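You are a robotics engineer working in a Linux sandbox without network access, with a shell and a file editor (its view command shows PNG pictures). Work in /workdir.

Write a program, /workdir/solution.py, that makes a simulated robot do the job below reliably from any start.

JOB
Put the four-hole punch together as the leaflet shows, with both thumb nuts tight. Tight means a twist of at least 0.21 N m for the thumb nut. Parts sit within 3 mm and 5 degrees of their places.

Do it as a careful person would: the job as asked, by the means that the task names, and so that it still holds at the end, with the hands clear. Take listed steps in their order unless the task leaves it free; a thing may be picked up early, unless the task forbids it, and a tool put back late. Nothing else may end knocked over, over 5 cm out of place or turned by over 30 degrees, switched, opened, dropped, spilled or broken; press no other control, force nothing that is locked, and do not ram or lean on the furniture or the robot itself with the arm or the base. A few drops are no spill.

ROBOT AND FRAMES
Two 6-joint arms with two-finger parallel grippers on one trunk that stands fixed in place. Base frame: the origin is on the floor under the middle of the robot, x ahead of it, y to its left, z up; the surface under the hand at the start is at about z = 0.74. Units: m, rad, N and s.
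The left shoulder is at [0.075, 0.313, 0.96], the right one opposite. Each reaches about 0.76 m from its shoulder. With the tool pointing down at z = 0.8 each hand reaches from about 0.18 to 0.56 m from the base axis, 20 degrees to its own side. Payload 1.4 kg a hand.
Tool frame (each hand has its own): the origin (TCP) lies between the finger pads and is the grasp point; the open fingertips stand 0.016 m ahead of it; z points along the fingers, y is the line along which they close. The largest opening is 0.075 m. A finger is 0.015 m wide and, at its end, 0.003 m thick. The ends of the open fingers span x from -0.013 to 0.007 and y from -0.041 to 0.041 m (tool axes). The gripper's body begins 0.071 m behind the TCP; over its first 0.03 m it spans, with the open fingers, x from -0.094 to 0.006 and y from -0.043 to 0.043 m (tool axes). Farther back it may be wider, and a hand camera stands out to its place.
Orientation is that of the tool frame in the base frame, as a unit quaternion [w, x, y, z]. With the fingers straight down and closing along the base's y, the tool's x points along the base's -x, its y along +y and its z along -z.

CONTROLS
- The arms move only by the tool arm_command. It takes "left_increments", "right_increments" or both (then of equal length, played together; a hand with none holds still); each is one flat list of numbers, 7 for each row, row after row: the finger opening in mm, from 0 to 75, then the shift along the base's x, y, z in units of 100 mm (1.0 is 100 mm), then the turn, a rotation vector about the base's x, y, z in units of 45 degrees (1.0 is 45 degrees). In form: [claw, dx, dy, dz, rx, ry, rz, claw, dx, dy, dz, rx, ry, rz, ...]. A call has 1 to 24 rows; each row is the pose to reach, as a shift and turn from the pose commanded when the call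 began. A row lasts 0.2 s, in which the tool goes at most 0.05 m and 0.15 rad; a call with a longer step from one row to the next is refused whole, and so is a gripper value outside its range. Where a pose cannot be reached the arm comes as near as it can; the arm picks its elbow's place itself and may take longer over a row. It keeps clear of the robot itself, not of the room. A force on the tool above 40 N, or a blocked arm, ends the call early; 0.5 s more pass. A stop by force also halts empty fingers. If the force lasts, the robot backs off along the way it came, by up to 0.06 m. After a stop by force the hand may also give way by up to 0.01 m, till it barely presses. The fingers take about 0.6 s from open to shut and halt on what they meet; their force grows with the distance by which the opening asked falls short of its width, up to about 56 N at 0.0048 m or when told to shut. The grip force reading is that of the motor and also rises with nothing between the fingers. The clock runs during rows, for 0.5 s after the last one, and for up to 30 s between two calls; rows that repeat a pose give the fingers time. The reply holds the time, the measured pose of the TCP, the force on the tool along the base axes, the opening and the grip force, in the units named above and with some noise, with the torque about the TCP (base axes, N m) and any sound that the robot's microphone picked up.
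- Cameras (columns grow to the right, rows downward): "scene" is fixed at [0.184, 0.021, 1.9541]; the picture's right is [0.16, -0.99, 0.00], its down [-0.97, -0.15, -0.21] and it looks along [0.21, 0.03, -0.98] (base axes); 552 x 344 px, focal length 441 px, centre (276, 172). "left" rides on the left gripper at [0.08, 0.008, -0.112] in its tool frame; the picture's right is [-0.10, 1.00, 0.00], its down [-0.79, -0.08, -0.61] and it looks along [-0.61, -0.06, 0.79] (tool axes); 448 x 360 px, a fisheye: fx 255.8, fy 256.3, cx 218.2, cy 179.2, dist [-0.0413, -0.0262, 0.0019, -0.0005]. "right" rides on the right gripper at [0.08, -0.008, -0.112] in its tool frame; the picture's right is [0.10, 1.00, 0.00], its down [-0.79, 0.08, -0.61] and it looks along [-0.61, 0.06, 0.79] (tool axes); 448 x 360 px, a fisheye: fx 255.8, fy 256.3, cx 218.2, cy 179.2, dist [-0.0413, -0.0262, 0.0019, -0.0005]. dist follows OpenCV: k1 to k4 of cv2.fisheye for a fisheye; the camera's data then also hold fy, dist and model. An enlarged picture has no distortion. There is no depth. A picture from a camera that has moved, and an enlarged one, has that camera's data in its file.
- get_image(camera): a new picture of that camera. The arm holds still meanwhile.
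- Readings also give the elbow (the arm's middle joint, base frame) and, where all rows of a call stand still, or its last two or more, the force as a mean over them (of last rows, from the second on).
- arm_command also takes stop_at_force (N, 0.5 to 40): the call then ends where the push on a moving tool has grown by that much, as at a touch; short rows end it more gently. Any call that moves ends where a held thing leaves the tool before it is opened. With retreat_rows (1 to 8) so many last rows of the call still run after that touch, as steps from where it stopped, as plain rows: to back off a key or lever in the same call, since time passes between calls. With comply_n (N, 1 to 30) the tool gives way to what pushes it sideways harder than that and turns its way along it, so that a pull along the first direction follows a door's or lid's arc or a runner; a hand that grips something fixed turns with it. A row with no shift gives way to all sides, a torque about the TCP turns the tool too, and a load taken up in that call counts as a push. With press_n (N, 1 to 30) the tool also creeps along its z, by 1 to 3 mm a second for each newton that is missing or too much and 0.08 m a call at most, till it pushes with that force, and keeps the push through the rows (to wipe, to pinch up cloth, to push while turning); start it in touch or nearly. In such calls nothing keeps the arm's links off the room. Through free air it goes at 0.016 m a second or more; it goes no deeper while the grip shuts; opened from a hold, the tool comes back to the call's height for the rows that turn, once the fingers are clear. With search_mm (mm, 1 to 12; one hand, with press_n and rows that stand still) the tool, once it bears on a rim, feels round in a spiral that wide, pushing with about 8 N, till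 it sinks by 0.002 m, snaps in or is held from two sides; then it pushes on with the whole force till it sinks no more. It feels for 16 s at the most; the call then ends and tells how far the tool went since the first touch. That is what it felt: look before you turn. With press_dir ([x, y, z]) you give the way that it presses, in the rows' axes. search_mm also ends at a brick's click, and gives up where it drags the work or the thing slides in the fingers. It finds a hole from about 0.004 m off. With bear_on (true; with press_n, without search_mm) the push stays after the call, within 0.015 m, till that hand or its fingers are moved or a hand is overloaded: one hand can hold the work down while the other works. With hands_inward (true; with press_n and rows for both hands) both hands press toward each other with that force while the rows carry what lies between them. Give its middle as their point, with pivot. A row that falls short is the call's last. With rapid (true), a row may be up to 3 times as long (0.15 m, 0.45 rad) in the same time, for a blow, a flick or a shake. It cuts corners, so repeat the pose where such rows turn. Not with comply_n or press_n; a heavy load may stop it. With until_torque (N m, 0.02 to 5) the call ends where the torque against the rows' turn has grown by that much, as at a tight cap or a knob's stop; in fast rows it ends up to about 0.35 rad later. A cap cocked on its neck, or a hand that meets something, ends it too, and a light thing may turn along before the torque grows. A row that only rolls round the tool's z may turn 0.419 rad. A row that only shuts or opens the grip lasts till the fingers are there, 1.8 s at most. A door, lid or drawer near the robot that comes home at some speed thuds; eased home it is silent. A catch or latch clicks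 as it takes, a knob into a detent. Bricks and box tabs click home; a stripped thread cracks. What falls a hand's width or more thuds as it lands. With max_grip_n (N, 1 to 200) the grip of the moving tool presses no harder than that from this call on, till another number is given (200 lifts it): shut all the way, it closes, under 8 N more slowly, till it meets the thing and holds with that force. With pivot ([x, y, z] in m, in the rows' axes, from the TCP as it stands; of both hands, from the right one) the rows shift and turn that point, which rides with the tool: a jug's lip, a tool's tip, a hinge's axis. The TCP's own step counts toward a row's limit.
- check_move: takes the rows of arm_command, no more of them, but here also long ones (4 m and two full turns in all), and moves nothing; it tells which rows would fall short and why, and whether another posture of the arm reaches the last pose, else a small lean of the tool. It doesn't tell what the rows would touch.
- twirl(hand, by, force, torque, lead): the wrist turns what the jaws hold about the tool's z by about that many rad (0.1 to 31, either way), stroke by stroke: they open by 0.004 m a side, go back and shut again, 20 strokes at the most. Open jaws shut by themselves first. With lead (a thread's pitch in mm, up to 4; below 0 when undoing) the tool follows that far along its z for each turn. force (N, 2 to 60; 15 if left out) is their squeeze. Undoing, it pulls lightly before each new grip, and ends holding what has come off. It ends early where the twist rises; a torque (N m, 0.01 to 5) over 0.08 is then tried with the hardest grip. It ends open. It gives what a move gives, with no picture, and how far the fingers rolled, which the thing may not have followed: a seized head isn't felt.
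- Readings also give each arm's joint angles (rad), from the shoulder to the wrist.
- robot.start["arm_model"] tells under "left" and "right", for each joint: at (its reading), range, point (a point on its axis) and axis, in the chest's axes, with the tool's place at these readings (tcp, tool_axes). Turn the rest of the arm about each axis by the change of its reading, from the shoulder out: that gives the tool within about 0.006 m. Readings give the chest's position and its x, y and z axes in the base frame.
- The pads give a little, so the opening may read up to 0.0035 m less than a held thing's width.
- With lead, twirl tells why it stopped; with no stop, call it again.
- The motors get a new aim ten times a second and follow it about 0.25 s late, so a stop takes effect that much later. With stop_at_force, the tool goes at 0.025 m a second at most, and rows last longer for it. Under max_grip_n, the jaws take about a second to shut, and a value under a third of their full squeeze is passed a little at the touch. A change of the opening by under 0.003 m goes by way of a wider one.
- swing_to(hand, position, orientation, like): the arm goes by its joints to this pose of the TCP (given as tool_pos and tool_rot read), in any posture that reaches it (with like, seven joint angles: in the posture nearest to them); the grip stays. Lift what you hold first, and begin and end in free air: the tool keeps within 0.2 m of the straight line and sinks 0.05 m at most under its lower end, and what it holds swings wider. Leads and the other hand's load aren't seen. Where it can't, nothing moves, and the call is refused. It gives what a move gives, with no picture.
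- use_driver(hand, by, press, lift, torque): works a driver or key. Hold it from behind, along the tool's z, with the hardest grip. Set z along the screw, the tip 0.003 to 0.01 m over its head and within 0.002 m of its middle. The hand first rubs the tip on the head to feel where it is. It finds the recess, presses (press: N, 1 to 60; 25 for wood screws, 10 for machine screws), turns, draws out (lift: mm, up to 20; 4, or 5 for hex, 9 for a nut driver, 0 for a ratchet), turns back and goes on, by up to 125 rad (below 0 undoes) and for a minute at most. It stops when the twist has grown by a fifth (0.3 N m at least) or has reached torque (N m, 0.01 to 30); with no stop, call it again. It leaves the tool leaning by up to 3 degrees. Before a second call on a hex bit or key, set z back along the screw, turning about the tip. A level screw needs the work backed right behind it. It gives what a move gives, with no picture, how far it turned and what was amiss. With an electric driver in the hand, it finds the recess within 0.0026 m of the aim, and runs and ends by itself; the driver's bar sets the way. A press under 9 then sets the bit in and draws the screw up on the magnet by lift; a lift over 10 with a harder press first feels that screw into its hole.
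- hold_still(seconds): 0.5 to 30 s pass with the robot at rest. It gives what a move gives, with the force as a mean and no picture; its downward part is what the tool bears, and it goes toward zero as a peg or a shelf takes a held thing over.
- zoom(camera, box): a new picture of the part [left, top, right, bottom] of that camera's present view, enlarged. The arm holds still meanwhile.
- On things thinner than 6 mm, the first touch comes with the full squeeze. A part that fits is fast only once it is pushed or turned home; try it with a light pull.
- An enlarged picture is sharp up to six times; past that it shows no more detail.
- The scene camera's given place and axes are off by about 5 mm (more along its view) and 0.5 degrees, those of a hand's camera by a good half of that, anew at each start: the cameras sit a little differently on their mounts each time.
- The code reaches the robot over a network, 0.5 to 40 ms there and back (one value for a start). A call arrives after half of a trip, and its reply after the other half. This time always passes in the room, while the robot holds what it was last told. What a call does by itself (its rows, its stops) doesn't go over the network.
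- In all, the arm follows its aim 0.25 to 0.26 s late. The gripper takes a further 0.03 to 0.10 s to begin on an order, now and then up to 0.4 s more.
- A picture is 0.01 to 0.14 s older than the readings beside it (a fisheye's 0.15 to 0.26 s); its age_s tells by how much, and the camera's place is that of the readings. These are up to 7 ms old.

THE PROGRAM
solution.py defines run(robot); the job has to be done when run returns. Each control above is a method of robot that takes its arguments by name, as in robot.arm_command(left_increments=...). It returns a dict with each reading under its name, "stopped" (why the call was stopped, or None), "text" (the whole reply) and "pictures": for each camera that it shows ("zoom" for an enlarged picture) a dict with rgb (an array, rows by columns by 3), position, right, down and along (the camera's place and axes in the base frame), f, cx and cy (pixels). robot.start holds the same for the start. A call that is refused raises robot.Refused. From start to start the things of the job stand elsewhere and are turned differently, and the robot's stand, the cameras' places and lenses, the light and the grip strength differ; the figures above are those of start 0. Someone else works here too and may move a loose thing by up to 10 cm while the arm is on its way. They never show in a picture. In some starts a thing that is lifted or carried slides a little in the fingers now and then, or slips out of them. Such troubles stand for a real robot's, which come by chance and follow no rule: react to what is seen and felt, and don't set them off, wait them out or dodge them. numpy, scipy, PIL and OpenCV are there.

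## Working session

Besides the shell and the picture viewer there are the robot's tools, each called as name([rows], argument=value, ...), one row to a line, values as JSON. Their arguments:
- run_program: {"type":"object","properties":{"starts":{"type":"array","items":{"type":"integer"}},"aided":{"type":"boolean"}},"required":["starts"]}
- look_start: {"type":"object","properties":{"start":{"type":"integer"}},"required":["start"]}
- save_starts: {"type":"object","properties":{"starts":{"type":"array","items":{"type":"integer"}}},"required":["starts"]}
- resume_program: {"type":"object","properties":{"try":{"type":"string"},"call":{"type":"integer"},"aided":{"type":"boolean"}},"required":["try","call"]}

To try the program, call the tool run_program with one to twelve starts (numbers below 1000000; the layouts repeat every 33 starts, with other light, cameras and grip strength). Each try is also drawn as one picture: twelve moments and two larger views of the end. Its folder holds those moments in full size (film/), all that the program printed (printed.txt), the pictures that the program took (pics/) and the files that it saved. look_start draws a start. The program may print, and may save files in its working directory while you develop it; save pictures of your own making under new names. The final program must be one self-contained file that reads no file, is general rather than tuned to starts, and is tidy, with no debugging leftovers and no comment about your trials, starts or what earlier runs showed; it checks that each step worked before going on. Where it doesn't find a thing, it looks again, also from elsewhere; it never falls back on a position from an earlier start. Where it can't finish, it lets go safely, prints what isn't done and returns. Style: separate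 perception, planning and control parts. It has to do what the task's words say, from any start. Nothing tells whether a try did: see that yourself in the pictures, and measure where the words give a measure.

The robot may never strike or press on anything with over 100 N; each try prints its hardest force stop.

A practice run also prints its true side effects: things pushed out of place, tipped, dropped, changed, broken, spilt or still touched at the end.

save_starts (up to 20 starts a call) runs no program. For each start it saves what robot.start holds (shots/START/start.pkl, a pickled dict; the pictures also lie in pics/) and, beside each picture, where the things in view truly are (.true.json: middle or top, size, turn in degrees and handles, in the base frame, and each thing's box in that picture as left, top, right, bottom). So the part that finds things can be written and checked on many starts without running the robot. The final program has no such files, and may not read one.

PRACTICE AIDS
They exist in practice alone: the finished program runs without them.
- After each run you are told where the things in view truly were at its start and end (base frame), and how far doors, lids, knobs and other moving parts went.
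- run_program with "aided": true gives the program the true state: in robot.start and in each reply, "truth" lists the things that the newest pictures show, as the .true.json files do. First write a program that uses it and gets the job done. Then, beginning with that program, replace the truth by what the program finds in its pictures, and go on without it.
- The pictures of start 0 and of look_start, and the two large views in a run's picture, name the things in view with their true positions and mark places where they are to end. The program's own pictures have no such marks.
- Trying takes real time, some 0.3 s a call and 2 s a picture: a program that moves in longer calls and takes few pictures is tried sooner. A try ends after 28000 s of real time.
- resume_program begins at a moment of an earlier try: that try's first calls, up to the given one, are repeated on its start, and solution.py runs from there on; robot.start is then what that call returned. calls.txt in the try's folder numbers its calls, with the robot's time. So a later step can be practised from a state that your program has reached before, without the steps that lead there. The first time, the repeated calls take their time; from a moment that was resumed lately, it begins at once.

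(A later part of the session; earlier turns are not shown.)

```bash
cd /workdir; cat src/e_vclose.py src/f_plan.py
```

```text
from e_scene import *  #DBG


# =============================================================================
# Perception: close looks
# =============================================================================

def with_new_axis(thing, fitted):
    """The pose of a small part moved onto a fitted one, without spinning it about its axis."""
    axis, fitted = thing.place[:3, 2], Thing(thing.kind, fitted)
    rotation = rotation_onto(axis, fitted.place[:3, 2])
    return shift(fitted.bulk) @ pose(rotation) @ shift(-thing.bulk) @ thing.place


def small_part_closely(views, thing, others):
    """The pose of a loose small part, as the last of some close views shows it; None if it isn't there."""
    inspection = Inspection(views, others)
    freedom = 0.15 if abs(thing.place[2, 2]) < 0.99 else 0.01
    guess = inspection.with_axis(thing.kind, thing.place[:3, 2], thing.bulk)
    guess = guess and inspection.polish(guess, freedom)
    if guess: log(' close %.0f c%.2f e%.2f' % (guess.evidence, guess.colour, guess.edges), np.array(guess.nudges).ravel())  #DBG
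    if not (guess and guess.clear):
        guess = inspection.identify(thing.bulk, [thing.kind])
        if guess and np.linalg.norm(guess.thing.bulk - thing.bulk) > 5 * MM:
            guess = inspection.identify(guess.thing.bulk, [thing.kind])
        log(' identify', ' | '.join('t%.0f %.0f c%.2f e%.2f' % (np.degrees(g.thing.tilt), g.evidence, g.colour, g.edges) for g in inspection.ranking[:3]))  #DBG
    if guess is None:
        return None
    fit = refine(views[-1:], thing.shape, guess.thing.place, [0.01] * 3 + [0.003, 0.003, 0.001], 2 * MM, others)
    log(' fit %.2f' % fit.share, twist_between(guess.thing.place, fit.place) * 1e3)  #DBG
    return with_new_axis(thing, fit.place)


def bar_closely(views, thing, others):
    """The pose of a loose bar, followed from view to view; None if it isn't there."""
    place, lean = thing.place, 0.01 if thing.tilt < 0.02 else 0.04
    for view, reach in zip(views, (10 * MM, 3 * MM)):
        fit = locate([view], thing.shape, place, [lean, lean, 0.03, reach, reach, 0.003], reach, others, 3 * reach)
        log(' bar %.2f %.0f' % (fit.share, fit.length * 1e3), twist_between(place, fit.place) * 1e3)  #DBG
        if fit.share < 0.55:
            return None
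        place = fit.place
    return place


def pose_in_hand(shot, held):
    """Fit a held part, expected at a pose in the tool frame; it may have slid and swung between the pads."""
    hand = Gripper.finger_pieces(shot.opening + 2 * MM) + Gripper.BODY.pieces[:1]
    views = [View(picture, shot.model.mount, hand=hand) for picture in shot.pictures]
    fit = locate(views, held.shape, held.place, [0.01, 0.05, 0.02, 0.003, 0.001, 0.003], 4 * MM, level=False)
    if fit.share < 0.75:
        slides = np.arange(-6, 7) * 2 * MM
        swings = np.arange(-6, 7) * (0.09 if held.kind.small else 0.025)
        twists = grid([0], swings, [0], slides, [0], slides)
        centred = shift(held.bulk) @ pose(turn(twists[:, :3]), twists[:, 3:]) @ shift(-held.bulk) @ held.place
        scores = edge_scores(views, held.shape, held.place, twist_between(held.place, centred), 2 * MM)
        scores *= 1 - 0.1 * np.square(twists / np.abs(twists).max(0).clip(MM)).sum(1)
        fits = [refine(views, held.shape, place, [0.01, 0.15, 0.02, 0.004, 0.001, 0.004], 2 * MM)
                for place in centred[np.argsort(-scores)[:8]]]
        best = max(fits, key=lambda other: other.share)
        log(' in hand wide %.2f -> %.2f' % (fit.share, best.share), twist_between(held.place, best.place) * 1e3)  #DBG
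        fit = best if best.share > fit.share + 0.1 else fit
    show('held', views, [Thing(held.kind, fit.place)], '%.2f' % fit.share)  #DBG
    return fit
from e_scene import *  #DBG


# =============================================================================
# Planning: room for the hand, grasps, moves and routes
# =============================================================================

OPEN = 75 * MM
HOVER = 45 * MM


def strain(model, tools):
    """A cost for how near each tool pose takes the arm to its limits."""
    posture = model.posture(tools)
    spare = np.minimum(posture - model.kinematics.low, model.kinematics.high - posture) - 0.03
    spare[..., 2] = np.minimum(spare[..., 2], (posture[..., 2] - 0.1) / 4)
    return np.where((spare > 0).all(-1), (0.1 / np.maximum(spare, 0.004)).sum(-1) ** 1.5 / 3, np.inf)


def rate(model, relief, tools, kind):
    """The cost of gripping or letting go of a part at each tool pose; infinite where that can't be done."""
    flat = tools.reshape(-1, 4, 4)
    costs = np.full(len(flat), np.inf)
    some = np.flatnonzero(flat[:, 2, 2] < -0.15)
    if len(some):
        costs[some] = strain(model, flat[some]) + 0.3 * strain(model, raised(flat[some], HOVER))
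    some = np.flatnonzero(np.isfinite(costs))
    for first in range(0, len(some), 300):
        batch = some[first:first + 300]
        room = relief.room(model, flat[batch], kind.width + 4 * MM)
        costs[batch] += np.interp(room / MM, [0, 2, 4, 6, 10], [12, 4, 1.5, 0.6, 0], left=np.inf)
        costs[batch] += 6 * relief.blocks_view(model, flat[batch], HOVER)
    return costs.reshape(tools.shape[:-2])


def awkwardness(tools, ratings, kind):
    """A cost for fitting a part with a leaning hand, and for having little room to turn a nut."""
    lean = angle_between(tools[..., :3, 2], -UP)
    if kind is not NUT:
        return (lean / 0.3) ** 2
    share = np.isfinite(ratings).mean(1, keepdims=True)
    return np.where(lean < 0.3, (lean / 0.1) ** 2 + 40 * (0.55 - share).clip(0), np.inf)


def opening_for(model, relief, tool, kind):
    """An opening that shares the room at a tool pose between the fingers' insides and outsides."""
    return min(OPEN, kind.width + 5 * MM + max(0, relief.room(model, tool[None], kind.width + 4 * MM)[0]))


@cache
def symmetries(kind):
    """The motions that leave a part looking the same."""
    middle = shift(kind.shape.middle)
    if not kind.small:
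        return middle @ pose(about(2, np.pi * np.arange(1 + kind.reversible))) @ inverse(middle)
    spins = pose(about(2, np.radians(np.arange(0, 360, 12))))
    flip = middle @ pose(about(0, np.pi)) @ inverse(middle)
    return np.concatenate([spins, flip @ spins]) if kind.reversible else spins


SLANT_STEP = np.radians(7.5)


@cache
def grasps(kind):
    """Tool poses in a part's frame, in the order of their slant about the closing line, and a cost for each."""
    count = 7 if not kind.small else 12 if kind.reversible else 24
    poses, costs = [], []
    offsets = [0] if kind.small else np.array([0, -15, 15, -30, 30]) * MM
    for yaw, offset in itertools.product([0] if kind.small else [0, np.pi], offsets):
        for slant in np.arange(-count, count + 1) * SLANT_STEP:
            rotation = tool_rotation(yaw, slant)
            sine, cosine = abs(np.sin(slant)), abs(np.cos(slant))
            pad = 16 * MM - (5.5 - 6.5 * cosine) / sine * MM if kind.small and sine > 0.75 else 9 * MM
            corners = (np.array([(-7 * MM, 0, 16 * MM - pad), (6 * MM, 0, 16 * MM - pad)]) @ rotation.T)[:, 2]
            upright = abs(slant) < np.pi / 2 + 0.01
            height = kind.grip - corners.min() if upright else kind.shape.height - 2.5 * MM - corners.max()
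            poses.append(pose(rotation, [offset, kind.shape.middle[1], height]) @ shift([0, 0, -pad]))
            costs.append(min(slant ** 2, 1.5) + (offset / (12 * MM)) ** 2)
    return np.array(poses), np.array(costs)


@dataclass
class Station:
    """A pose at which a part is taken up or put down, and by how much it may lean when let go."""

    place: np.ndarray
    slack: float = 0.0
    final: bool = False


@dataclass
class Move:
    """One arm takes a part up at a tool pose and brings it to a station."""

    model: ArmModel
    tool: np.ndarray
    station: Station
    cost: float


@dataclass
class Stroke:
    """One arm draws a part along with its fingertips, from a tool pose and by a way."""

    model: ArmModel
    tool: np.ndarray
    way: np.ndarray
    cost: float


class Planner:
    """Finds the cheapest way to bring a part to one of its places, by way of the table if need be."""

    RELAY_COST = 5.0

    def __init__(self, models, thing, others, bare):
        self.models, self.thing, self.kind = models, thing, thing.kind
        self.relief = Relief(others)
        self.bare = bare
        self.grasps, self.grasp_costs = grasps(self.kind)
        self._ratings = {}

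    def tools(self, station):
        return station.place @ symmetries(self.kind)[:, None] @ self.grasps

    def ratings(self, station):
        """The cost for each arm, symmetry and grasp at a station."""
        key = station.place.tobytes()
        if key not in self._ratings:
            tools = self.tools(station)
            self._ratings[key] = np.array([rate(model, self.relief, tools, self.kind) for model in self.models])
            if station.final:
                self._ratings[key] = 2 * self._ratings[key] + awkwardness(tools, self._ratings[key], self.kind)
        return self._ratings[key]

    def taking(self, station):
        return self.ratings(station).min(1) + self.grasp_costs

    def leaving(self, station):
        costs = self.ratings(station).min(1)
        steps = np.arange(-int(station.slack / SLANT_STEP), int(station.slack / SLANT_STEP) + 1)
        return ndimage.grey_erosion(costs, structure=-2.0 * steps[None] ** 2, mode="nearest")

    def free_spots(self, radius, most):
        """Well spread points on the bare table, around the middle, with that much free room."""
        chart = self.relief.chart
        taken = (self.relief.layers[0].reshape(chart.shape) > TABLE + MM) | ~self.bare
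        room = cv2.distanceTransform(np.uint8(~taken), cv2.DIST_L2, 3).ravel() * chart.cell
        cells = np.flatnonzero(room > radius)
        points = chart.point(cells)
        merit = np.minimum(room[cells], radius + 30 * MM) - 0.12 * np.linalg.norm(points - [0.35, 0], axis=1)
        spots = []
        while len(spots) < most and np.isfinite(merit).any():
            spots.append(points[merit.argmax()])
            merit[np.linalg.norm(points - spots[-1], axis=1) < 70 * MM] = -np.inf
        return spots

    def standing_relays(self):
        slack = {PIN: 0, SPRING: SLANT_STEP}.get(self.kind, 2 * SLANT_STEP)
        return [Station(on_table(*spot, 0), slack + 1e-6) for spot in self.free_spots(35 * MM, 24)]

    def lying_relays(self):
        lean = pose(about(1, np.radians(82 if self.kind is PIN else 90))) @ shift(-self.kind.shape.middle)
        lean = raised(lean, -carry(lean, self.kind.shape.corners)[:, 2].min())
        return [Station(on_table(*spot, yaw) @ lean, 3 * SLANT_STEP + 1e-6)
                for spot in self.free_spots(55 * MM, 6) for yaw in np.arange(6) * np.pi / 3]

    def bar_relays(self):
        places = on_table(*grid(np.arange(0.24, 0.6, 0.015), np.arange(-0.3, 0.31, 0.03),
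                                np.radians(np.arange(0, 180 if self.kind.reversible else 360, 15))).T)
        skin = self.kind.shape.skin[self.kind.shape.skin[:, 2] == 0]
        places = places[self.relief.depths(places, skin)[4] < MM]
        ends = self.relief.chart.pixels(rotate(places[:, None], self.kind.shape.bounds) + places[:, None, :3, 3])
        ends = np.clip(ends.round().astype(int), 0, np.array(self.bare.shape[::-1]) - 1)
        places = places[self.bare[ends[..., 1], ends[..., 0]].all(1)]
        return [Station(place) for place in places[::1 + len(places) // 120]]

    def cheapest(self, goals, relays):
        start = Station(self.thing.place)
        stations = relays + goals
        taking = np.array([self.taking(station) for station in [start] + relays])
        leaving = np.array([self.leaving(station) for station in stations])
        moves = (taking[:, None] + leaving[None]).min((2, 3))
        to_go = np.r_[np.full(len(relays), np.inf), np.zeros(len(goals))]
        for _ in range(3):
            to_go[:len(relays)] = (moves[1:] + to_go).min(1) + self.RELAY_COST * (3 if self.kind is PIN else 1)
        best = (moves[0] + to_go).argmin()
        arm, grasp = np.unravel_index((taking[0] + leaving[best]).argmin(), leaving[best].shape)
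        tool = self.tools(start)[self.ratings(start)[arm, :, grasp].argmin(), grasp]
        return Move(self.models[arm], tool, stations[best], moves[0, best] + to_go[best])

    def first_move(self, goals):
        """The first move on the cheapest way to a goal; None if there is no way."""
        relays = []
        move = self.cheapest(goals, relays)
        for more, tolerable in self.relay_choices():
            if move.cost > tolerable and np.isfinite(self.taking(Station(self.thing.place))).any():
                relays += more()
                move = self.cheapest(goals, relays)
        return move if np.isfinite(move.cost) else None

    def relay_choices(self):
        """Ways to put the part down in between, each with the cost from which it is worth a thought."""
        return ((self.standing_relays, 12), (self.lying_relays, 40)) if self.kind.small else ((self.bar_relays, 14),)

    def way_out(self, model, held):
        """The handiest station on the table for a part that is held at a pose in the tool frame."""
        for more, _ in self.relay_choices():
            stations = more()
            costs = [setting_down(model, self.relief, held, station)[0] + 0.1 * rank * self.kind.small
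                     for rank, station in enumerate(stations)]
            if np.isfinite(costs).any():
                return stations[np.argmin(costs)]
        return None

    def rakes(self, yaw):
        """Tool poses from which the shut fingertips draw the part away from a yaw, and a cost for each.

        The tips either reach behind the part, or dip into its top.
        """
        middle, corners, ahead = self.thing.middle, self.thing.corners, about(2, yaw)[:, 0]
        pitches, rolls = np.radians(grid(np.arange(0, 61, 5), [-90, -70, -45, 0, 45, 70, 90])).T
        rotations = tool_rotation(yaw, pitches) @ about(2, rolls)
        fingers = rotate(rotations[:, None], Gripper.finger_skin(0))
        tips = fingers[np.arange(len(fingers)), fingers[..., 2].argmin(1)]
        top = np.r_[middle[:2], corners[:, 2].max()]
        sunk = min(9 * MM, np.ptp(corners[:, 2]) - 3.5 * MM)
        beyond = ((corners - middle) @ ahead).max() + 5 * MM + sunk * np.tan(pitches)
        points = np.vstack([top - sunk * UP + np.outer(beyond, ahead) - tips, top - 3 * MM * UP + 2 * MM * ahead - tips])
        return pose(np.concatenate([rotations] * 2), points), np.r_[pitches, pitches + 8]

    def raking(self):
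        """A stroke that draws a part which no grasp reaches to a better place."""
        strokes = []
        for yaw, model in itertools.product(np.radians(np.arange(0, 360, 10)), self.models):
            way = -45 * MM * about(2, yaw)[:, 0]
            after = Station(shift(way) @ self.thing.place)
            tools, costs = self.rakes(yaw)
            costs = costs + strain(model, tools) + strain(model, shift(way) @ tools)
            if np.isinf(costs.min()) or self.relief.depths(after.place[None], self.kind.shape.skin)[0, 0] > 3 * MM:
                continue
            for part in (0, 0.5, 1):
                costs[self.relief.room(model, shift(part * way) @ tools, 0) < 2 * MM] = np.inf
            if np.isfinite(costs.min()):
                strokes.append(Stroke(model, tools[costs.argmin()], way, costs.min() + min(self.taking(after).min(), 60)))
        return min(strokes, key=lambda stroke: stroke.cost, default=None)


def setting_down(model, relief, held, station):
    """The cost and the best tool pose for putting a part, held at a pose in the tool frame, down at a station."""
    steps = np.arange(-int(station.slack / 0.04), int(station.slack / 0.04) + 1) * 0.04
    hinge = unit(held.place[1, :3])
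    leans = pose(turn(np.outer(steps, hinge)))
    places = station.place @ symmetries(held.kind)[:, None] @ leans
    lowest = (places[..., 2, :3] @ held.shape.corners.T).min(-1) + places[..., 2, 3]
    places = raised(places, carry(station.place, held.shape.corners)[:, 2].min() - lowest)
    tools = places @ inverse(held.place)
    costs = rate(model, relief, raised(tools, 5 * MM), held.kind) + 2 * (steps / SLANT_STEP) ** 2
    return costs.min(), tools.reshape(-1, 4, 4)[costs.argmin()]


def roomiest(model, relief, tools, load):
    """Of some tool poses, the first that has the most room for the arm, the hand and its load."""
    hand = relief.room(model, tools, load.kind.width)
    touching = relief.depths(raised(tools @ load.place, 8 * MM), load.shape.skin)[2] > 0
    costs = np.minimum(strain(model, tools), 50) + 100 * touching + 100 * (hand < 0) + 300 * (6 * MM - hand).clip(0)
    return tools[(costs + 0.5 * np.arange(len(tools))).argmin()]


def spun(tool, point, angles):
    """A pose turned about the upright through a point."""
    return shift(point) @ pose(about(2, angles)) @ shift(-point) @ tool


def widest_stroke(model, relief, tool, point, opening):
    """The first and last angle of the longest clockwise turn that the hand can make about a point."""
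    angles = np.radians(np.arange(360, -360, -5))
    tools = spun(tool, point, angles)
    runs, count = ndimage.label((strain(model, tools) < 4) & (relief.room(model, tools, opening) >= 0))
    if not count:
        return 0.0, 0.0
    return angles[runs == 1 + np.bincount(runs)[1:].argmax()][[0, -1]]


def pressing(model, relief, point):
    """The best tool pose for touching a point from above with the tips of the shut fingers."""
    rotations = tool_rotation(*grid(np.radians(np.arange(0, 360, 15)), np.radians([0, 15, 30, 45])).T)
    tools = pose(rotations, point) @ shift([0, 0, -16 * MM])
    costs = strain(model, tools) + (angle_between(tools[:, :3, 2], -UP) / 0.3) ** 2
    costs[relief.room(model, raised(tools, 8 * MM), 0) < 4 * MM] = np.inf
    return tools[costs.argmin()] if np.isfinite(costs.min()) else None


def route(model, relief, start, end, points):
    """A dense path that takes the points, given in the tool frame, up over everything and down again."""
    first, last = model.posture(start), model.posture(end)
    first[2], last[2] = max(first[2], 0.1), max(last[2], 0.1)
    parts = np.linspace(0, 1, 50)[:, None]
    middle = (first + last) / 2
    tucked = np.r_[middle[0], 0.55, 1.25, 0.9, 0, middle[5]]
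    options = []
    for pull in (0, 0.5, 1):
        path = model.from_posture(first + parts * (last - first) + pull * np.sin(np.pi * parts) * (tucked - middle))
        lowest = (path[:, 2, :3] @ points.T).min(1) + path[:, 2, 3]
        need = np.maximum(relief.depths(path, points)[-1] + 22 * MM, TABLE + 70 * MM - lowest).clip(0)
        lift = ndimage.uniform_filter1d(ndimage.maximum_filter1d(need, 15), 9)
        path = raised(path, lift)
        options.append((lift.max() + 0.04 * pull + 0.02 * np.isinf(strain(model, path)).sum(), len(options), path))
    path = min(options)[2]
    return np.concatenate([line(start, path[0]), path, line(path[-1], end)])


def line(start, end):
    return twisted(start, np.linspace(0, 1, 11)[1:, None] * twist_between(start, end))
```

```bash
cd /workdir; cat src/g_arm.py src/h_scene.py
```

```text
from f_plan import *  #DBG


# =============================================================================
# Control: one arm
# =============================================================================

class Setback(Exception):
    """Something went wrong that another try may put right."""


class Stopped(Setback):
    """The robot ended a move early."""


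def picture_pose(picture):
    """The pose of a picture's camera as the robot gives it."""
    left, _, right = np.linalg.svd(np.array([picture["right"], picture["down"], picture["along"]], float).T)
    return pose(left @ right, picture["position"])


class Arm:
    """Moves one arm by true poses, and takes pictures with its camera."""

    ROW_SHIFT, ROW_TURN, ROWS = 45 * MM, 0.13, 24
    DITHER = np.array([0.6, 0.7, -0.8, 1.0, 0.8, 0.8])
    FULL_GRIP = 200
    SLACK = np.array([0.0055, 0.0065, 0.0065, 0.008, 0.008, 0.006])
    STIFFNESS = np.array([80.0, 80.0, 80.0, 10.0, 10.0, 10.0])

    def __init__(self, robot, side):
        self.robot, self.side = robot, side
        self.reply = robot.start
        self.lens = robot.start["pictures"][side]
        self.kinematics = Kinematics(robot.start["arm_model"][side], robot.start["chest position"])
        self.given_mount = inverse(self.read) @ picture_pose(self.lens)
        self.model = ArmModel(self.kinematics, self.given_mount)
        self.outward = np.sign(self.kinematics.shoulder[1])
        self.rest = pose(tool_rotation(1.45 * self.outward, 0), [0.1, 0.6 * self.outward, 1.0])
        self.aim, self.goal, self.grip = self.read, self.tool, OPEN
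        self.burden, self.trim = 0.0, np.zeros(6)

    def reading(self, name):
        return self.reply[f"{self.side}_{name}"]

    @property
    def read(self):
        rotation = Rotation.from_quat(self.reading("tool_rot"), scalar_first=True)
        return pose(rotation.as_matrix(), self.reading("tool_pos"))

    @property
    def tool(self):
        return self.model.true(self.read)

    @property
    def opening(self):
        return self.reading("gripper_width")

    # -- moving ---------------------------------------------------------------

    def aims(self, tools, push=np.zeros(3), extra=0.0):
        """What to command so that the soft joints stand at true tool poses and exert a push.

        The extra is added to the joints' angles.
        """
        postures = self.model.posture(tools)
        torques = self.kinematics.jacobian(postures)[..., 3:] @ (push + self.burden * UP)[..., None]
        postures = postures + torques[..., 0] / self.STIFFNESS + self.trim + extra
        return self.kinematics.forward(postures.clip(self.kinematics.low + 0.005, self.kinematics.high - 0.005))

    def call(self, control, **arguments):
        try:
            self.reply = control(**arguments)
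        except self.robot.Refused as refusal:
            raise Setback(f"the {self.side} arm's move was refused: {refusal}") from refusal
        if self.reply["stopped"]:
            self.aim, self.goal = self.read, self.tool
            raise Stopped(f"the {self.side} arm was stopped: {self.reply['stopped']}")

    def play(self, aims, goal, grip=None, **options):
        """Run rows through aims that lead to a true pose."""
        self.grip = self.grip if grip is None else grip
        for first in range(0, len(aims), self.ROWS):
            chunk = np.asarray(aims[first:first + self.ROWS])
            twists = twist_between(self.aim, chunk)
            rows = np.c_[np.full(len(chunk), self.grip / MM), twists[:, 3:] * 10, twists[:, :3] * 4 / np.pi]
            self.call(self.robot.arm_command, **{f"{self.side}_increments": rows.ravel().tolist()}, **options)
            self.aim = chunk[-1]
        self.goal = goal

    def swing(self, goal):
        """Go by the joints to a true pose; this also tells the robot afresh where the aim is."""
        aim = self.aims(goal)
        quaternion = Rotation.from_matrix(aim[:3, :3]).as_quat(scalar_first=True)
        self.call(self.robot.swing_to, hand=self.side, position=aim[:3, 3].tolist(), orientation=quaternion.tolist(),
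                  like=self.kinematics.readings(self.kinematics.backward(aim)).tolist())
        self.aim, self.goal = aim, goal

    def paced(self, path, speed):
        """Rows along a dense path of aims that start and end gently."""
        path = np.concatenate([self.aim[None], path])
        twists = twist_between(path[:-1], path[1:])
        step = min(self.ROW_SHIFT, 0.2 * speed)
        cost = np.maximum(np.linalg.norm(twists[:, 3:], axis=1) / step,
                          np.linalg.norm(twists[:, :3], axis=1) / self.ROW_TURN)
        way = np.r_[0, np.cumsum(cost + 1e-9)]
        pace = np.ones(int(np.ceil(way[-1])) + 1)
        pace[[0, -1]] = 0.5
        marks = np.cumsum(pace) / pace.sum() * way[-1]
        index = np.clip(np.searchsorted(way, marks) - 1, 0, len(twists) - 1)
        part = (marks - way[index]) / (way[index + 1] - way[index])
        return twisted(path[index], twists[index] * part[:, None])

    def follow(self, path, speed=0.15, grip=None, settle=False, press=0.0, **options):
        """Move along a dense path of true poses, pressing down with a force, and come to rest.

        To settle, every joint is rocked ever less about its aim, so that friction leaves it there.
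        """
        rocking = 0.015 * np.repeat((-1.0) ** np.arange(8) * np.linspace(1, 0.25, 8), 2) if settle else [0.0]
        rest = self.aims(path[-1], -press * UP, np.outer(np.r_[rocking, 0.0], self.DITHER))
        self.play(np.concatenate([self.paced(self.aims(path, -press * UP), speed), rest]), path[-1], grip, **options)

    def glide(self, goal, speed=0.08, **options):
        """Move straight to a true pose."""
        self.follow(line(self.goal, goal), speed, **options)

    def rise(self, height, speed=0.08, **options):
        self.glide(raised(self.goal, height), speed, **options)

    def trace(self, tools, pushes=np.zeros(3), **options):
        """Go through true poses, one in each row, aiming ahead by what the joints' friction keeps back."""
        postures = self.model.posture(np.concatenate([self.goal[None], tools]))
        lead = self.SLACK * np.clip(np.gradient(postures, axis=0)[1:] / 5e-4, -1, 1)
        aims = self.aims(tools, pushes, lead)
        self.play(np.concatenate([aims, aims[-1:]]), tools[-1], **options)

    def land(self, goal, speed=0.04, press=0.0):
        """Move straight and closely to a true pose nearby, ending with a push."""
        twist = twist_between(self.goal, goal)
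        rows = 2 + int(max(np.linalg.norm(twist[3:]) / (0.2 * speed), np.linalg.norm(twist[:3]) / 0.05))
        parts = np.arange(1, rows + 1)[:, None] / rows
        self.trace(twisted(self.goal, parts * twist), -press * parts ** 3 * UP)

    def travel(self, goal, relief, load=None, **options):
        """Go over everything on the table to a true pose; the load is a part at its pose in the tool frame."""
        points = [Gripper.finger_skin(OPEN), Gripper.body_skin(self.model.mount)]
        if load:
            points.append(carry(load.place, load.shape.skin))
        path = route(self.model, relief, self.goal, goal, np.vstack(points))
        self.follow(path, 0.17 if load else 0.22, **options)
        if np.abs(self.kinematics.backward(self.aim) - self.kinematics.backward(self.read)).max() > 0.12:
            log('DESYNC', twist_between(self.aim, self.read) * 1e3, self.kinematics.backward(self.aim), self.kinematics.backward(self.read))  #DBG
            self.swing(goal)

    def park(self, relief):
        if np.linalg.norm(self.goal[:3, 3] - self.rest[:3, 3]) > 0.08:
            self.travel(self.rest, relief)

    def pause(self, seconds=0.5):
        self.reply = self.robot.hold_still(seconds=seconds)

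    def set_grip(self, grip, **options):
        self.play([self.aim], self.goal, grip, **options)

    def balance(self):
        """Make up for what a load still draws the settled joints off their aim."""
        miss = self.model.posture(self.goal) - self.kinematics.backward(self.read)
        log('balance', miss * 1e3, 'weight', self.burden + miss[1:4] * self.STIFFNESS[1:4] / self.kinematics.jacobian(self.model.posture(self.goal))[1:4, 5])  #DBG
        self.trim = self.trim + miss.clip(-0.05, 0.05)

    def feel(self, touch, pivot, radius, press, drag, swing=0.0, rows=47):
        """Rub a held part on its seat in a widening spiral, so that it drops in.

        The tool pose of the first touch is given; the part also swings about the upright through the pivot.
        The push leans ahead by the drag that the rubbing is expected to meet.
        """
        row = np.arange(rows)
        size = np.clip(np.minimum((row + 1) / (rows - 4), (rows - 2 - row) / 3), 0, 1)
        shifts = radius * size[:, None] * about(2, row * 2 * np.pi / 9)[..., 0]
        turns = shift(pivot) @ pose(about(2, swing * size * np.sin(row * 2 * np.pi / 5.6))) @ shift(-pivot)
        drags = drag * unit(np.gradient(shifts, axis=0)) * (size > 0)[:, None]
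        self.trace(shift(shifts) @ turns @ touch, drags - press * UP)

    def wiggle(self, goal, press=0.0):
        """Move slowly to a true pose in small level circles, so that a sliding part doesn't bind."""
        twist = twist_between(self.goal, goal)
        rows = 4 + int(np.linalg.norm(twist[3:]) / (1.3 * MM))
        row = np.arange(1, rows + 1)
        circles = 1.0 * MM * about(2, row * np.pi / 2.5)[..., 0] * (row < rows - 1)[:, None]
        self.trace(shift(circles) @ twisted(self.goal, row[:, None] / rows * twist), -press * UP)

    def release(self, opening):
        """Take all strain off the joints where they stand, and open the fingers."""
        self.burden, self.trim = 0.0, np.zeros(6)
        self.glide(self.tool, 0.05)
        self.set_grip(opening, max_grip_n=self.FULL_GRIP)

    # -- looking --------------------------------------------------------------

    def zoom(self, box):
        return self.robot.zoom(camera=self.side, box=[float(edge) for edge in box])["pictures"]["zoom"]

    def shoot(self, boxes):
        pictures = [self.zoom(box) for box in boxes]
        read = picture_pose(pictures[-1]) @ inverse(self.given_mount)
        return Shot(self.model, self.kinematics.backward(read), self.opening, pictures)

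    def box_around(self, point, width):
        """The square of the fisheye picture that takes in so wide a field around a point."""
        x, y, z = carry(inverse(self.tool @ self.model.mount), point)
        angle = min(np.arctan2(np.hypot(x, y), z), 1.2)
        bent = angle * np.polyval(np.r_[self.lens["dist"][::-1], 1], angle ** 2)
        middle = np.array([self.lens["cx"], self.lens["cy"]]) + self.lens["f"] * bent * unit(np.array([x, y]))
        size = np.array(np.shape(self.lens["rgb"])[1::-1])
        half = np.clip(self.lens["f"] * np.arctan2(width / 2, np.linalg.norm([x, y, z])), 38, 140)
        middle = np.clip(middle, half, size - half)
        return np.r_[middle - half, middle + half]

    def look(self, point, width):
        return self.shoot([self.box_around(point, width)])

    def pose_at(self, bearing, radius, height, yaw, pitch):
        """A tool pose given from the shoulder, with angles counted toward the arm's own side."""
        x, y, _ = self.kinematics.shoulder + radius * about(2, self.outward * bearing)[:, 0]
        return pose(tool_rotation(self.outward * (bearing + yaw), pitch), [x, y, height])
from g_arm import *  #DBG


# =============================================================================
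# The job: what lies where
# =============================================================================

class Unfinished(Exception):
    """The job can't be carried on."""


class Scene:
    """Keeps track of the things on the table by looking at them with the hands' cameras."""

    # Bearing, radius, height, yaw and pitch of the poses from which an arm surveys its half of the table.
    VIEWPOINTS = ((0.9, 0.24, 0.9, -1.2, 0.2), (0.7, 0.24, 0.94, -0.6, 0.1), (0.5, 0.4, 0.94, -1.2, -0.1),
                  (0.5, 0.48, 0.9, -1.2, 0.3), (0.3, 0.52, 0.94, -0.6, 0.5), (0.3, 0.48, 0.94, 1.2, 0.5),
                  (0.3, 0.36, 0.94, 0.9, 0.1), (-0.2, 0.36, 0.9, 1.2, 0.2), (-0.2, 0.52, 0.94, 0.3, 0.5),
                  (-0.2, 0.44, 0.94, -1.2, 0.1), (-0.5, 0.48, 0.94, -0.9, 0.4), (-0.8, 0.32, 0.98, 0.9, -0.1))
    TILES = ((30, 30, 230, 230), (206, 30, 406, 230))

    def __init__(self, arms):
        self.arms = arms
        self.things = [Thing(TRUNK, on_table(0, 0, 0))]
        self.bare = None
        self.vacated = []

    def all(self, *kinds):
        return [thing for thing in self.things if thing.kind in kinds]

    def besides(self, *things):
        return [thing for thing in self.things if thing not in things]

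    @property
    def base(self):
        return self.all(BASE)[0]

    @property
    def punch(self):
        return [self.base] + [thing for thing in self.things if thing.seated]

    def doubts(self, thing):
        """How often a part has been missed at a thing's place."""
        return sum(np.linalg.norm((point - thing.middle)[:2]) < 12 * MM for point in self.vacated)

    def searchable(self):
        """A mask of the table top and a little more, without the places where parts were missed again and again."""
        chart = Chart(2 * MM)
        mask = cv2.dilate(np.uint8(self.bare), chart.disc(16 * MM))
        for point in self.vacated:
            if sum(np.linalg.norm((other - point)[:2]) < 12 * MM for other in self.vacated) > 2:
                cv2.circle(mask, chart.pixels(point).astype(int).tolist(), 8, 0, -1)
        return mask > 0

    def first_shots(self, arm):
        """Survey an arm's half of the table, and find its camera's mount and its wrist's offsets."""
        shots, mounted = [], False
        for viewpoint in self.VIEWPOINTS:
            arm.swing(arm.pose_at(*viewpoint))
            if not mounted:
                arm.set_grip(55 * MM)
                arm.pause()
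                mounted = fit_mount(arm.look(arm.tool[:3, 3], 90 * MM))
                arm.set_grip(OPEN)
            arm.pause()
            shots.append(arm.shoot(self.TILES))
        arm.swing(arm.rest)
        arm.model.table = table_colour(views_of(shots))
        align_wrist(arm.model, shots)
        return shots

    def survey(self):
        """Find everything, and the arms' errors with it."""
        for arm in self.arms:
            arm.swing(arm.rest)
        shots = [shot for arm in self.arms for shot in self.first_shots(arm)]
        self.things += find_bars([arm.model for arm in self.arms], shots, self.things)
        if not self.all(BASE):
            raise Unfinished("the base isn't seen")
        self.things += find_racks(shots, self.things)
        self.things += filter(None, [find_leaflet(shots, self.things)])
        self.bare = bare_table(shots)
        self.things += find_small_parts(shots, self.things, self.missing(), self.searchable())
        for t in self.things: log('thing', t.kind.name, t.middle * 1e3, 'yaw %.0f tilt %.0f' % (np.degrees(yaw_of(t.place)), np.degrees(t.tilt)))  #DBG
        for a in self.arms: log('errors', a.model.errors * 1e3)  #DBG

    def clear_for(self, model):
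        """Take the other arm out of the way of the one with this model, and return the latter."""
        arm, other = self.arms if self.arms[0].model is model else self.arms[::-1]
        other.park(Relief(self.things))
        return arm

    def look_round(self, arm):
        """Survey an arm's half of the table again."""
        shots = []
        self.clear_for(arm.model)
        arm.travel(arm.pose_at(*self.VIEWPOINTS[0]), Relief(self.things), grip=OPEN)
        for viewpoint in self.VIEWPOINTS:
            arm.swing(arm.pose_at(*viewpoint))
            arm.pause()
            shots.append(arm.shoot(self.TILES))
        return shots

    def missing(self):
        """How many of each kind of part are not accounted for."""
        counts = {kind: kind.count - len(self.all(kind)) for kind in BARS + SMALL_PARTS}
        return {kind: count for kind, count in counts.items() if count}

    def arms_nearest(self, thing):
        return sorted(self.arms, key=lambda arm: -arm.outward * thing.middle[1])

    def search(self, kind, gone):
        """Forget the parts that have gone, and look for all that are missing until those of a kind turn up."""
        gone, shots = [thing for thing in gone if thing in self.things], []
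        self.vacated += [thing.middle for thing in gone]
        kinds = {kind} | {thing.kind for thing in gone}
        for arm in self.arms_nearest((gone or [self.base])[0]):
            shots += self.look_round(arm)
            self.things = self.besides(*gone)
            keep('search', shots, things=[(t.kind.name, t.place, t.seated) for t in self.things]); DBG['n'] += 1; before = list(self.things)  #DBG
            for bar in BARS:
                if bar in self.missing():
                    self.things += filter(None, [find_bar(shots, bar, self.things, self.searchable())])
            self.things += find_small_parts(shots, self.things, self.missing(), self.searchable())
            for t in self.besides(*before): log('found', t.kind.name, t.middle * 1e3, 'tilt %.0f' % np.degrees(t.tilt), truth_near(t))  #DBG
            if not kinds & set(self.missing()):
                return

    def find_punch(self):
        """Look where the punch stands now."""
        punch, shots = self.punch, []
        for arm in self.arms_nearest(self.base):
            shots += self.look_round(arm)
            keep('punch', shots, things=[(t.kind.name, t.place, t.seated) for t in self.things]); DBG['n'] += 1  #DBG
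            motion = find_punch(shots, punch, self.besides(*punch), self.searchable())
            if motion is not None:
                for thing in punch:
                    thing.place = motion @ thing.place
                return
```

```bash
cd /workdir; cat src/i_handling.py
```

```text
from h_scene import *  #DBG


# =============================================================================
# The job: taking a part up and fitting it
# =============================================================================

@dataclass(frozen=True)
class Step:
    """A step of the leaflet: where along the base its parts go, and how high their lower faces then lie.

    A part first meets its seat at the depth above that, and is lined up by the bar of the given kind.
    Where the seat is shallow, the part first touches a face beside it: so far along and across the bar, so high.
    """

    kind: Kind
    spots: tuple
    level: float
    depth: float
    bar: Kind
    beside: tuple = ()

    def seat(self, bar, spot):
        """A seat's pose, given the pose of the bar."""
        return bar @ shift([spot * MM, 0, self.level - (38 * MM if self.bar is GUIDE else 0)])


STEPS = (Step(DIE, HOLES, 9 * MM, 7 * MM, BASE, (13, 0, 7)),
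         Step(BED, (0,), 16 * MM, 49 * MM, BASE),
         Step(COLLAR, STUDS, 26 * MM, 39 * MM, BASE),
         Step(GUIDE, (0,), 38 * MM, 27 * MM, BASE),
         Step(NUT, STUDS, 54 * MM, 11 * MM, BASE),
         Step(SPRING, HOLES, 51 * MM, 3 * MM, GUIDE, (11, 0, 3)),
         Step(PIN, HOLES, 40 * MM, 11 * MM, GUIDE, (21, 0, 14)),
         Step(HANDLE, (0,), 83 * MM, 6 * MM, GUIDE, (0, 7, 6)))


class Missing(Setback):
    """A part isn't where it was thought to be."""


class Misfit(Setback):
    """The punch isn't where it was thought to be, or doesn't take a part."""


class Handling:
    """One arm's dealings with one part, from taking it up to letting it go."""

    def __init__(self, scene, arm, thing):
        self.scene, self.arm, self.thing, self.kind = scene, arm, thing, thing.kind
        self.others = scene.besides(thing)
        self.relief = Relief(self.others)
        self.held = None

    @property
    def carried(self):
        """The held part where it now is."""
        return Thing(self.kind, self.arm.tool @ self.held.place)

    @property
    def holding(self):
        return self.arm.grip == 0 and -6 * MM < self.arm.opening - self.kind.width < 1.5 * MM

    def opening_at(self, tool):
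        return opening_for(self.arm.model, self.relief, tool, self.kind)

    def approach(self, tool):
        """Look at the part on the way down to a tool pose, and return that pose for where the part truly is."""
        arm, thing = self.arm, self.thing
        width = 75 * MM if self.kind.small else 0.4
        arm.travel(raised(tool, 0.1), Relief(self.scene.things), grip=OPEN)
        shots = [arm.look(thing.middle, width)]
        hover = next(height for height in np.arange(HOVER, 0.11, 0.01) if height > 0.09 or Relief(
            self.scene.things).room(arm.model, raised(tool, height)[None], OPEN)[0] > 2 * MM)
        arm.glide(raised(tool, hover), 0.12)
        shots.append(arm.look(thing.middle, width))
        keep('pre', shots, kind=self.kind.name, place=thing.place)  #DBG
        place = (small_part_closely if self.kind.small else bar_closely)(views_of(shots), thing, self.others)
        show('pre', views_of(shots), [Thing(self.kind, thing.place if place is None else place)])  #DBG
        if place is None:
            if not self.scene.doubts(thing):
                raise Missing(f"the {self.kind.name} has gone from its place", thing)
            return tool
        motion = place @ inverse(thing.place)
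        log(' delta', twist_between(thing.place, place) * 1e3, truth_near(Thing(self.kind, place)))  #DBG
        thing.place = place
        if np.linalg.norm(turn_vector(motion)) > 0.2:
            raise Setback(f"the {self.kind.name} lies differently")
        return motion @ tool

    def take(self, tool):
        """Grip the part and lift it."""
        arm = self.arm
        opening = self.opening_at(tool)
        tool = self.approach(tool)
        arm.glide(raised(tool, 25 * MM), settle=True, grip=opening)
        arm.land(tool, 0.05)
        arm.set_grip(0)
        log(' closed', arm.opening, arm.reading('gripper_force'), 'miss', twist_between(arm.tool, tool) * 1e3)  #DBG
        if not self.holding:
            raise Missing(f"the fingers missed the {self.kind.name}", self.thing)
        self.held = Thing(self.kind, inverse(arm.tool) @ self.thing.place)
        self.held.place[1, 3] -= self.held.bulk[1]
        arm.burden = self.kind.weight
        arm.rise(30 * MM)
        self.look_in_hand()

    def rake(self, stroke):
        """Draw the part along with the shut fingertips."""
        arm = self.arm
        tool = self.approach(stroke.tool)
        arm.set_grip(0)
        arm.glide(raised(tool, 20 * MM), settle=True)
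        arm.land(tool)
        arm.land(shift(stroke.way) @ tool, 0.03)
        log(' raked', stroke.way * 1e3, twist_between(arm.goal, arm.tool) * 1e3, arm.reading('wrist_force'))  #DBG
        self.thing.place = shift(40 * MM * unit(stroke.way)) @ self.thing.place
        arm.land(raised(shift(-6 * MM * unit(stroke.way)) @ arm.goal, 12 * MM))
        arm.rise(HOVER)

    def look_in_hand(self):
        """See how the part sits in the fingers."""
        if not self.holding:
            raise Setback(f"the {self.kind.name} has slipped from the fingers")
        width = 2.2 * max(self.kind.width, 0.6 * self.kind.shape.height) + 10 * MM if self.kind.small else 0.3
        shot = self.arm.look(self.carried.middle, width)
        keep('held', [shot], kind=self.kind.name, place=self.held.place)  #DBG
        fit = pose_in_hand(shot, self.held)
        log(' held', self.held.middle * 1e3, twist_between(self.held.place, fit.place) * 1e3, '%.2f' % fit.share, truth_near(Thing(self.kind, shot.tool @ fit.place)))  #DBG
        if fit.share > 0.4:
            self.held.place = fit.place

    def tool_for(self, station):
        cost, tool = setting_down(self.arm.model, self.relief, self.held, station)
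        if np.isinf(cost):
            raise Setback(f"the {self.kind.name} can't be put down as it is held")
        return tool

    def bring(self, tool):
        """Carry the part to a tool pose."""
        self.arm.travel(tool, self.relief, self.held, settle=not self.kind.small)
        if not self.kind.small:
            self.arm.balance()

    def let_go(self):
        self.thing.place, self.held = self.carried.place, None
        self.arm.release(self.opening_at(self.arm.goal))
        self.arm.rise(HOVER)

    def put_aside(self, station):
        """Set the part down on the table."""
        self.bring(raised(self.tool_for(station), 25 * MM))
        self.look_in_hand()
        tool = self.tool_for(station)
        self.arm.glide(raised(tool, 8 * MM), settle=self.kind is PIN)
        self.arm.land(raised(tool, -3 * MM), 0.025, 1.0)
        self.let_go()
        self.thing.place = min(station.place @ symmetries(self.kind),
                               key=lambda place: np.linalg.norm(twist_between(place, self.thing.place)))

    def give_up(self):
        """Put the part on the table if it is still held, and lift the empty hand."""
        arm = self.arm
        if self.held and self.holding:
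            arm.rise(max(0, TABLE + 95 * MM - self.carried.corners[:, 2].min()), 0.04)
            self.look_in_hand()
            station = Planner([arm.model], self.thing, self.others, self.scene.bare).way_out(arm.model, self.held)
            if station is None:
                raise Unfinished(f"there is no room to put the {self.kind.name} down")
            self.put_aside(station)
            return
        if self.held:
            log(' lost at', self.carried.middle * 1e3, 'from', self.thing.middle * 1e3, 'opening', arm.opening)  #DBG
            self.thing.place, self.held = resting(self.carried, self.others), None
        arm.release(min(OPEN, max(arm.grip, self.kind.width + 8 * MM)))
        arm.rise(max(0, TABLE + 0.13 - arm.goal[2, 3]))


class Fitting:
    """Brings a held part onto its seat."""

    # For each try: by how much the aim lies farther from the camera, and the radius, push and drag of the rubbing.
    TRIES = ((0, 5 * MM, 3.0, 1.5), (2 * MM, 6 * MM, 3.5, 2.2), (-2 * MM, 4 * MM, 3.0, 0.8),
             (-3 * MM, 8 * MM, 3.5, 2.0), (3 * MM, 7 * MM, 4.5, 3.5))
    PLAY = 1.5 * MM

    def __init__(self, handling, step, spot):
        self.handling, self.step, self.spot = handling, step, spot
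        self.arm, self.kind = handling.arm, handling.kind
        bar = handling.scene.all(step.bar)[0]
        snug = DIE if step.bar is BASE else PIN
        marks = [thing for thing in handling.others if thing.seated and thing.kind is snug]
        offsets = [carry(inverse(bar.place), mark.place[:3, 3]) for mark in marks]
        self.bar = Thing(replace(bar.kind, shape=bar.shape.with_copies(snug.shape, offsets)), bar.place)
        self.punch = [thing for thing in handling.scene.punch if thing not in marks + [bar]]

    @property
    def seat(self):
        return self.step.seat(self.bar.place, self.spot)

    @property
    def clear(self):
        """The height over the seat at which the part is clear of everything."""
        return 37 * MM if self.kind is PIN else self.step.depth

    @property
    def sight_line(self):
        return unit(self.seat[:3, 3] - (self.arm.goal @ self.arm.model.mount)[:3, 3])

    def look_at_bar(self, point, width, reach, hiding):
        """See where the bar that carries the seat lies from here."""
        shot = self.arm.look(point, width)
        spread = [0.005, 0.005, 1.5 * reach, reach, reach, 0.002]
        keep('ref', [shot], kind=self.kind.name, place=self.bar.place, hiding=[(t.kind.name, t.place) for t in hiding])  #DBG
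        fit = locate(shot.views(), self.bar.shape, self.bar.place, spread, reach, self.punch + hiding)
        show('ref', shot.views(), [Thing(self.bar.kind, fit.place)] + self.punch + hiding, '%.2f' % fit.share)  #DBG
        log(' ref %.2f %.0f' % (fit.share, fit.length * 1e3), twist_between(self.seat, self.step.seat(fit.place, self.spot)) * 1e3, 'sd', np.sqrt(np.diag(np.linalg.inv(fit.information + np.diag(1 / np.square(spread))))) * 1e3)  #DBG
        if fit.share > 0.45:
            self.bar.place = fit.place
        return shot, fit.share > 0.45

    def find_bar(self, point, width):
        """Look for the bar with the part in hand, more widely if need be."""
        hiding = [self.handling.carried]
        if not any(self.look_at_bar(point, scale * width, scale * 7 * MM, hiding)[1] for scale in (1, 2)):
            raise Misfit("the punch isn't seen")

    def seated_pose(self, now):
        """The part's pose on its seat that takes the least turn from a present one."""
        if not self.kind.small:
            return min(self.seat @ symmetries(self.kind), key=lambda place: np.abs(twist_between(place, now)).sum())
        flipped = now[2, 2] < 0
        upright = rotation_onto(now[:3, 2], -UP if flipped else UP) @ now[:3, :3]
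        return pose(upright, self.seat[:3, 3] + flipped * self.kind.shape.height * UP)

    def tool(self):
        """The tool pose that puts the part on its seat."""
        held = self.handling.held.place
        return self.seated_pose(self.arm.goal @ held) @ inverse(held)

    def heights(self, part):
        """How far the part's two ends are above its seat, in the order of the studs."""
        ends = part.shape.middle + np.outer(STUDS, [not self.kind.small, 0, 0]) * MM
        ends = carry(inverse(self.seat) @ part.place, ends)
        return ends[ends[:, 0].argsort(), 2] - part.shape.middle[2]

    def gaps(self):
        """How far the held part's ends still are above its seat; a bar may have swung in the fingers."""
        if not (self.kind.small and self.handling.holding):
            self.handling.look_in_hand()
        log('  gap', self.heights(self.handling.carried) * 1e3, rel(self.arm, self.tool(), self.handling.held), self.arm.reading('wrist_force'))  #DBG
        return self.heights(self.handling.carried)

    def to_one_side(self, tool, along, across):
        """A tool pose shifted along and across the bar, to the side with more room; inward if both have it."""
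        ways = np.outer([-1, 1] if self.spot > 0 else [1, -1], self.seat[:3, :2] @ [along, across])
        return roomiest(self.arm.model, self.handling.relief, shift(ways) @ tool, self.handling.held)

    def arrive(self):
        """Bring the part over its seat; a bar, which would hide it, stops beside it first."""
        handling, seat = self.handling, self.seat
        hover = raised(handling.tool_for(Station(seat)), self.clear + 20 * MM)
        if self.kind.small:
            handling.bring(hover)
            return
        aside = self.to_one_side(hover, 0, 0.1)
        handling.bring(aside)
        self.find_bar(seat[:3, 3] + 0.1 * (aside - hover)[:3, 3], 0.3)
        self.arm.glide(raised(self.tool(), self.clear + 15 * MM), 0.12)

    def line_up(self):
        self.handling.look_in_hand()
        point = self.seat[:3, 3] + self.step.depth * UP
        if self.kind.small:
            self.find_bar(point, 0.16)
        elif self.kind is GUIDE:
            self.look_at_bar(point, 0.3, 1.5 * MM, [self.handling.carried])

    def sound(self):
        """Touch the face beside the seat with the part, and put the seat where that shows it to be.

        A single picture errs mostly along its line of sight, so the seat moves partly along that.
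        """
        arm, (along, across, height) = self.arm, np.multiply(self.step.beside, MM)
        touch = self.to_one_side(raised(self.tool(), height), along, across)
        above = max(self.clear, height) - height + 9 * MM
        arm.follow(np.concatenate([line(arm.goal, raised(touch, above)),
                                   line(raised(touch, above), raised(touch, 8 * MM))]), 0.08)
        for beyond in (6 * MM, 11 * MM):
            arm.land(raised(touch, -beyond), 0.025)
            misses = self.gaps() - height
            if misses.mean() > 3.5 * MM - beyond:
                break
        else:
            raise Misfit(f"the {self.kind.name} finds nothing beside its seat")
        arm.glide(raised(touch, misses.mean() + above))
        ray = self.sight_line
        slide = (misses.mean() + self.PLAY) * ray[2] / (ray[2] ** 2 + 0.4) * ray[:2] * self.kind.small
        log('  sound', misses * 1e3, 'ray', ray * 100, 'slide', slide * 1e3)  #DBG
        lean = -np.diff(misses)[0] / np.ptp(STUDS) / MM * self.seat[:3, 1]
        self.bar.place = twisted(self.seat, np.r_[lean, slide, misses.mean()]) @ inverse(self.seat) @ self.bar.place

    def below(self, height):
        """The tool pose straight under or over the present one that has the part so high over its seat."""
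        tool, held = self.tool(), self.handling.held
        drift = self.handling.carried.middle - carry(tool @ held.place, held.shape.middle)
        return shift(np.r_[drift[:2], height]) @ tool

    def sink(self):
        """Follow the part down for as long as it goes, and stays level; return the height of its upper end."""
        gaps = self.gaps()
        while gaps.min() > 2 * MM and np.ptp(gaps) < 14 * MM and gaps.max() < self.step.depth - 4 * MM:
            goal, before = self.below(max(gaps.mean() - 18 * MM, -5 * MM if self.kind is PIN else -3 * MM)), gaps
            if self.kind.small:
                self.arm.land(goal, 0.04, 1.0)
            else:
                self.arm.wiggle(goal, 0.5)
            gaps = self.gaps()
            if before.max() - gaps.max() < 3 * MM:
                break
        return gaps.max()

    def find_way_in(self, farther, radius, press, drag):
        """Lower the part, and rub it about if it doesn't drop in at once; True once it is in its seat."""
        arm, depth = self.arm, self.step.depth
        inside = depth - min(8 * MM, depth / 2)
        home = shift(farther * unit(self.sight_line * [1, 1, 0])) @ self.tool()
        arm.glide(raised(home, self.clear + 6 * MM), settle=True)
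        log('  settled', rel(arm, self.tool(), self.handling.held))  #DBG
        if self.clear > depth:
            arm.land(raised(home, self.clear - 7 * MM), 0.02)
            if self.gaps().max() > self.clear - 3.5 * MM:
                return False
        arm.land(raised(home, depth - 7 * MM), 0.025, 0.5)
        top = self.sink()
        if top > inside:
            touch = raised(home, depth if self.step.beside else np.clip(top, depth - 6 * MM, depth + 6 * MM))
            arm.feel(touch, self.handling.carried.middle, radius, press, drag, 0 if self.kind.small else 0.03)
            arm.land(self.below(min(top, depth + 6 * MM) - 7 * MM), 0.02, 0.5)
            top = self.sink()
        if self.kind is PIN and top < -4 * MM:
            spring = min(self.handling.scene.all(SPRING), key=lambda t: np.linalg.norm(t.middle - self.seat[:3, 3]))
            raise Missing("a spring has gone from its seat", spring)
        return top < inside

    def fit(self):
        self.arrive()
        for way in self.TRIES:
            self.line_up()
            if self.step.beside:
                self.sound()
            if self.find_way_in(*way):
                self.handling.let_go()
                return
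            self.arm.glide(self.below(self.clear + 20 * MM))
        raise Misfit(f"the {self.kind.name} doesn't go into its seat")

    def look_at_part(self):
        """The part as it lies after it was let go; None if it isn't seen near its seat."""
        seat = self.seated_pose(self.handling.thing.place)
        part = Thing(self.kind, seat)
        shot, _ = self.look_at_bar(part.middle, 0.13 if self.kind.small else 0.35, 3 * MM, [part])
        views, others, seat = shot.views(), self.punch + [self.bar], self.seated_pose(seat)
        keep('done', [shot], kind=self.kind.name, place=seat, bar=self.bar.place)  #DBG
        if self.kind.small:
            fit = locate(views, part.shape, seat, [0.03] * 3 + [0.003, 0.003, 0.0005], 4 * MM, others)
        else:
            ends = grid(*[np.arange(0, self.step.depth + 4 * MM, 2.5 * MM)] * 2)
            twists = np.c_[np.outer(-np.diff(ends) / np.ptp(STUDS) / MM, self.seat[:3, 1]), np.outer(ends.mean(1), UP)]
            scores = edge_scores(views, part.shape, seat, twists, 2 * MM, others)
            fits = [refine(views, part.shape, twisted(seat, twist), [0.03] * 3 + [0.002, 0.002, 0.003], 2 * MM, others)
                    for twist in twists[np.r_[0, np.argsort(-scores)[:3]]]]
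            fit = max(fits, key=lambda fit: fit.share)
        show('done', views, [Thing(self.kind, fit.place)], '%.2f' % fit.share)  #DBG
        log(' done %.2f' % fit.share, twist_between(seat, fit.place) * 1e3, self.heights(Thing(self.kind, fit.place)) * 1e3, truth_near(Thing(self.kind, fit.place)))  #DBG
        return Thing(self.kind, fit.place) if fit.share > (0.3 if self.kind.small else 0.5) else None

    def look_from_elsewhere(self):
        """Turn the hand a little about the seat, and look at the part again."""
        arm = self.arm
        tools = spun(raised(arm.goal, 15 * MM), self.seat[:3, 3], np.array([0.5, -0.5, 0]))
        tools = tools[np.isfinite(strain(arm.model, tools)) & (Relief(self.handling.scene.things).room(
            arm.model, tools, OPEN) > 4 * MM)]
        if len(tools):
            arm.rise(15 * MM)
            arm.glide(tools[0], grip=OPEN)
        return self.look_at_part()

    def push_down(self, part):
        """Push the higher end of a bar that sticks on the studs down with the shut fingers."""
        arm, lookout, heights = self.arm, self.arm.goal, self.heights(part)
        side = (-1, 1)[heights.argmax()] * np.sign(part.place[:3, 0] @ self.seat[:3, 0])
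        relief = Relief(self.handling.others + [part])
        tool = pressing(arm.model, relief, carry(part.place, [80 * MM * side, 0, part.shape.boxes[0, 2, 1]]))
        if tool is not None:
            arm.travel(raised(tool, 15 * MM), relief, grip=0)
            arm.land(raised(tool, -min(heights.max(), 20 * MM) - 5 * MM), 0.03, 3.0)
            log('  pushed', twist_between(tool, arm.tool) * 1e3, arm.reading('wrist_force'))  #DBG
            arm.glide(raised(tool, 25 * MM))
            arm.glide(lookout, grip=OPEN)

    def check(self):
        """Make sure that the part lies on its seat; a bar that sticks on the way is helped down."""
        thing = self.handling.thing
        part = self.look_at_part() or self.look_from_elsewhere()
        for _ in range(4 if self.kind in (BED, GUIDE) else 0):
            if part and self.heights(part).max() > 2.5 * MM:
                self.push_down(part)
                part = self.look_at_part() or self.look_from_elsewhere()
        if part is None:
            raise Missing(f"the {self.kind.name} isn't seen on its seat", thing)
        if self.heights(part).max() > 4.5 * MM:
            thing.place = part.place
            raise Setback(f"the {self.kind.name} isn't down on its seat")
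```

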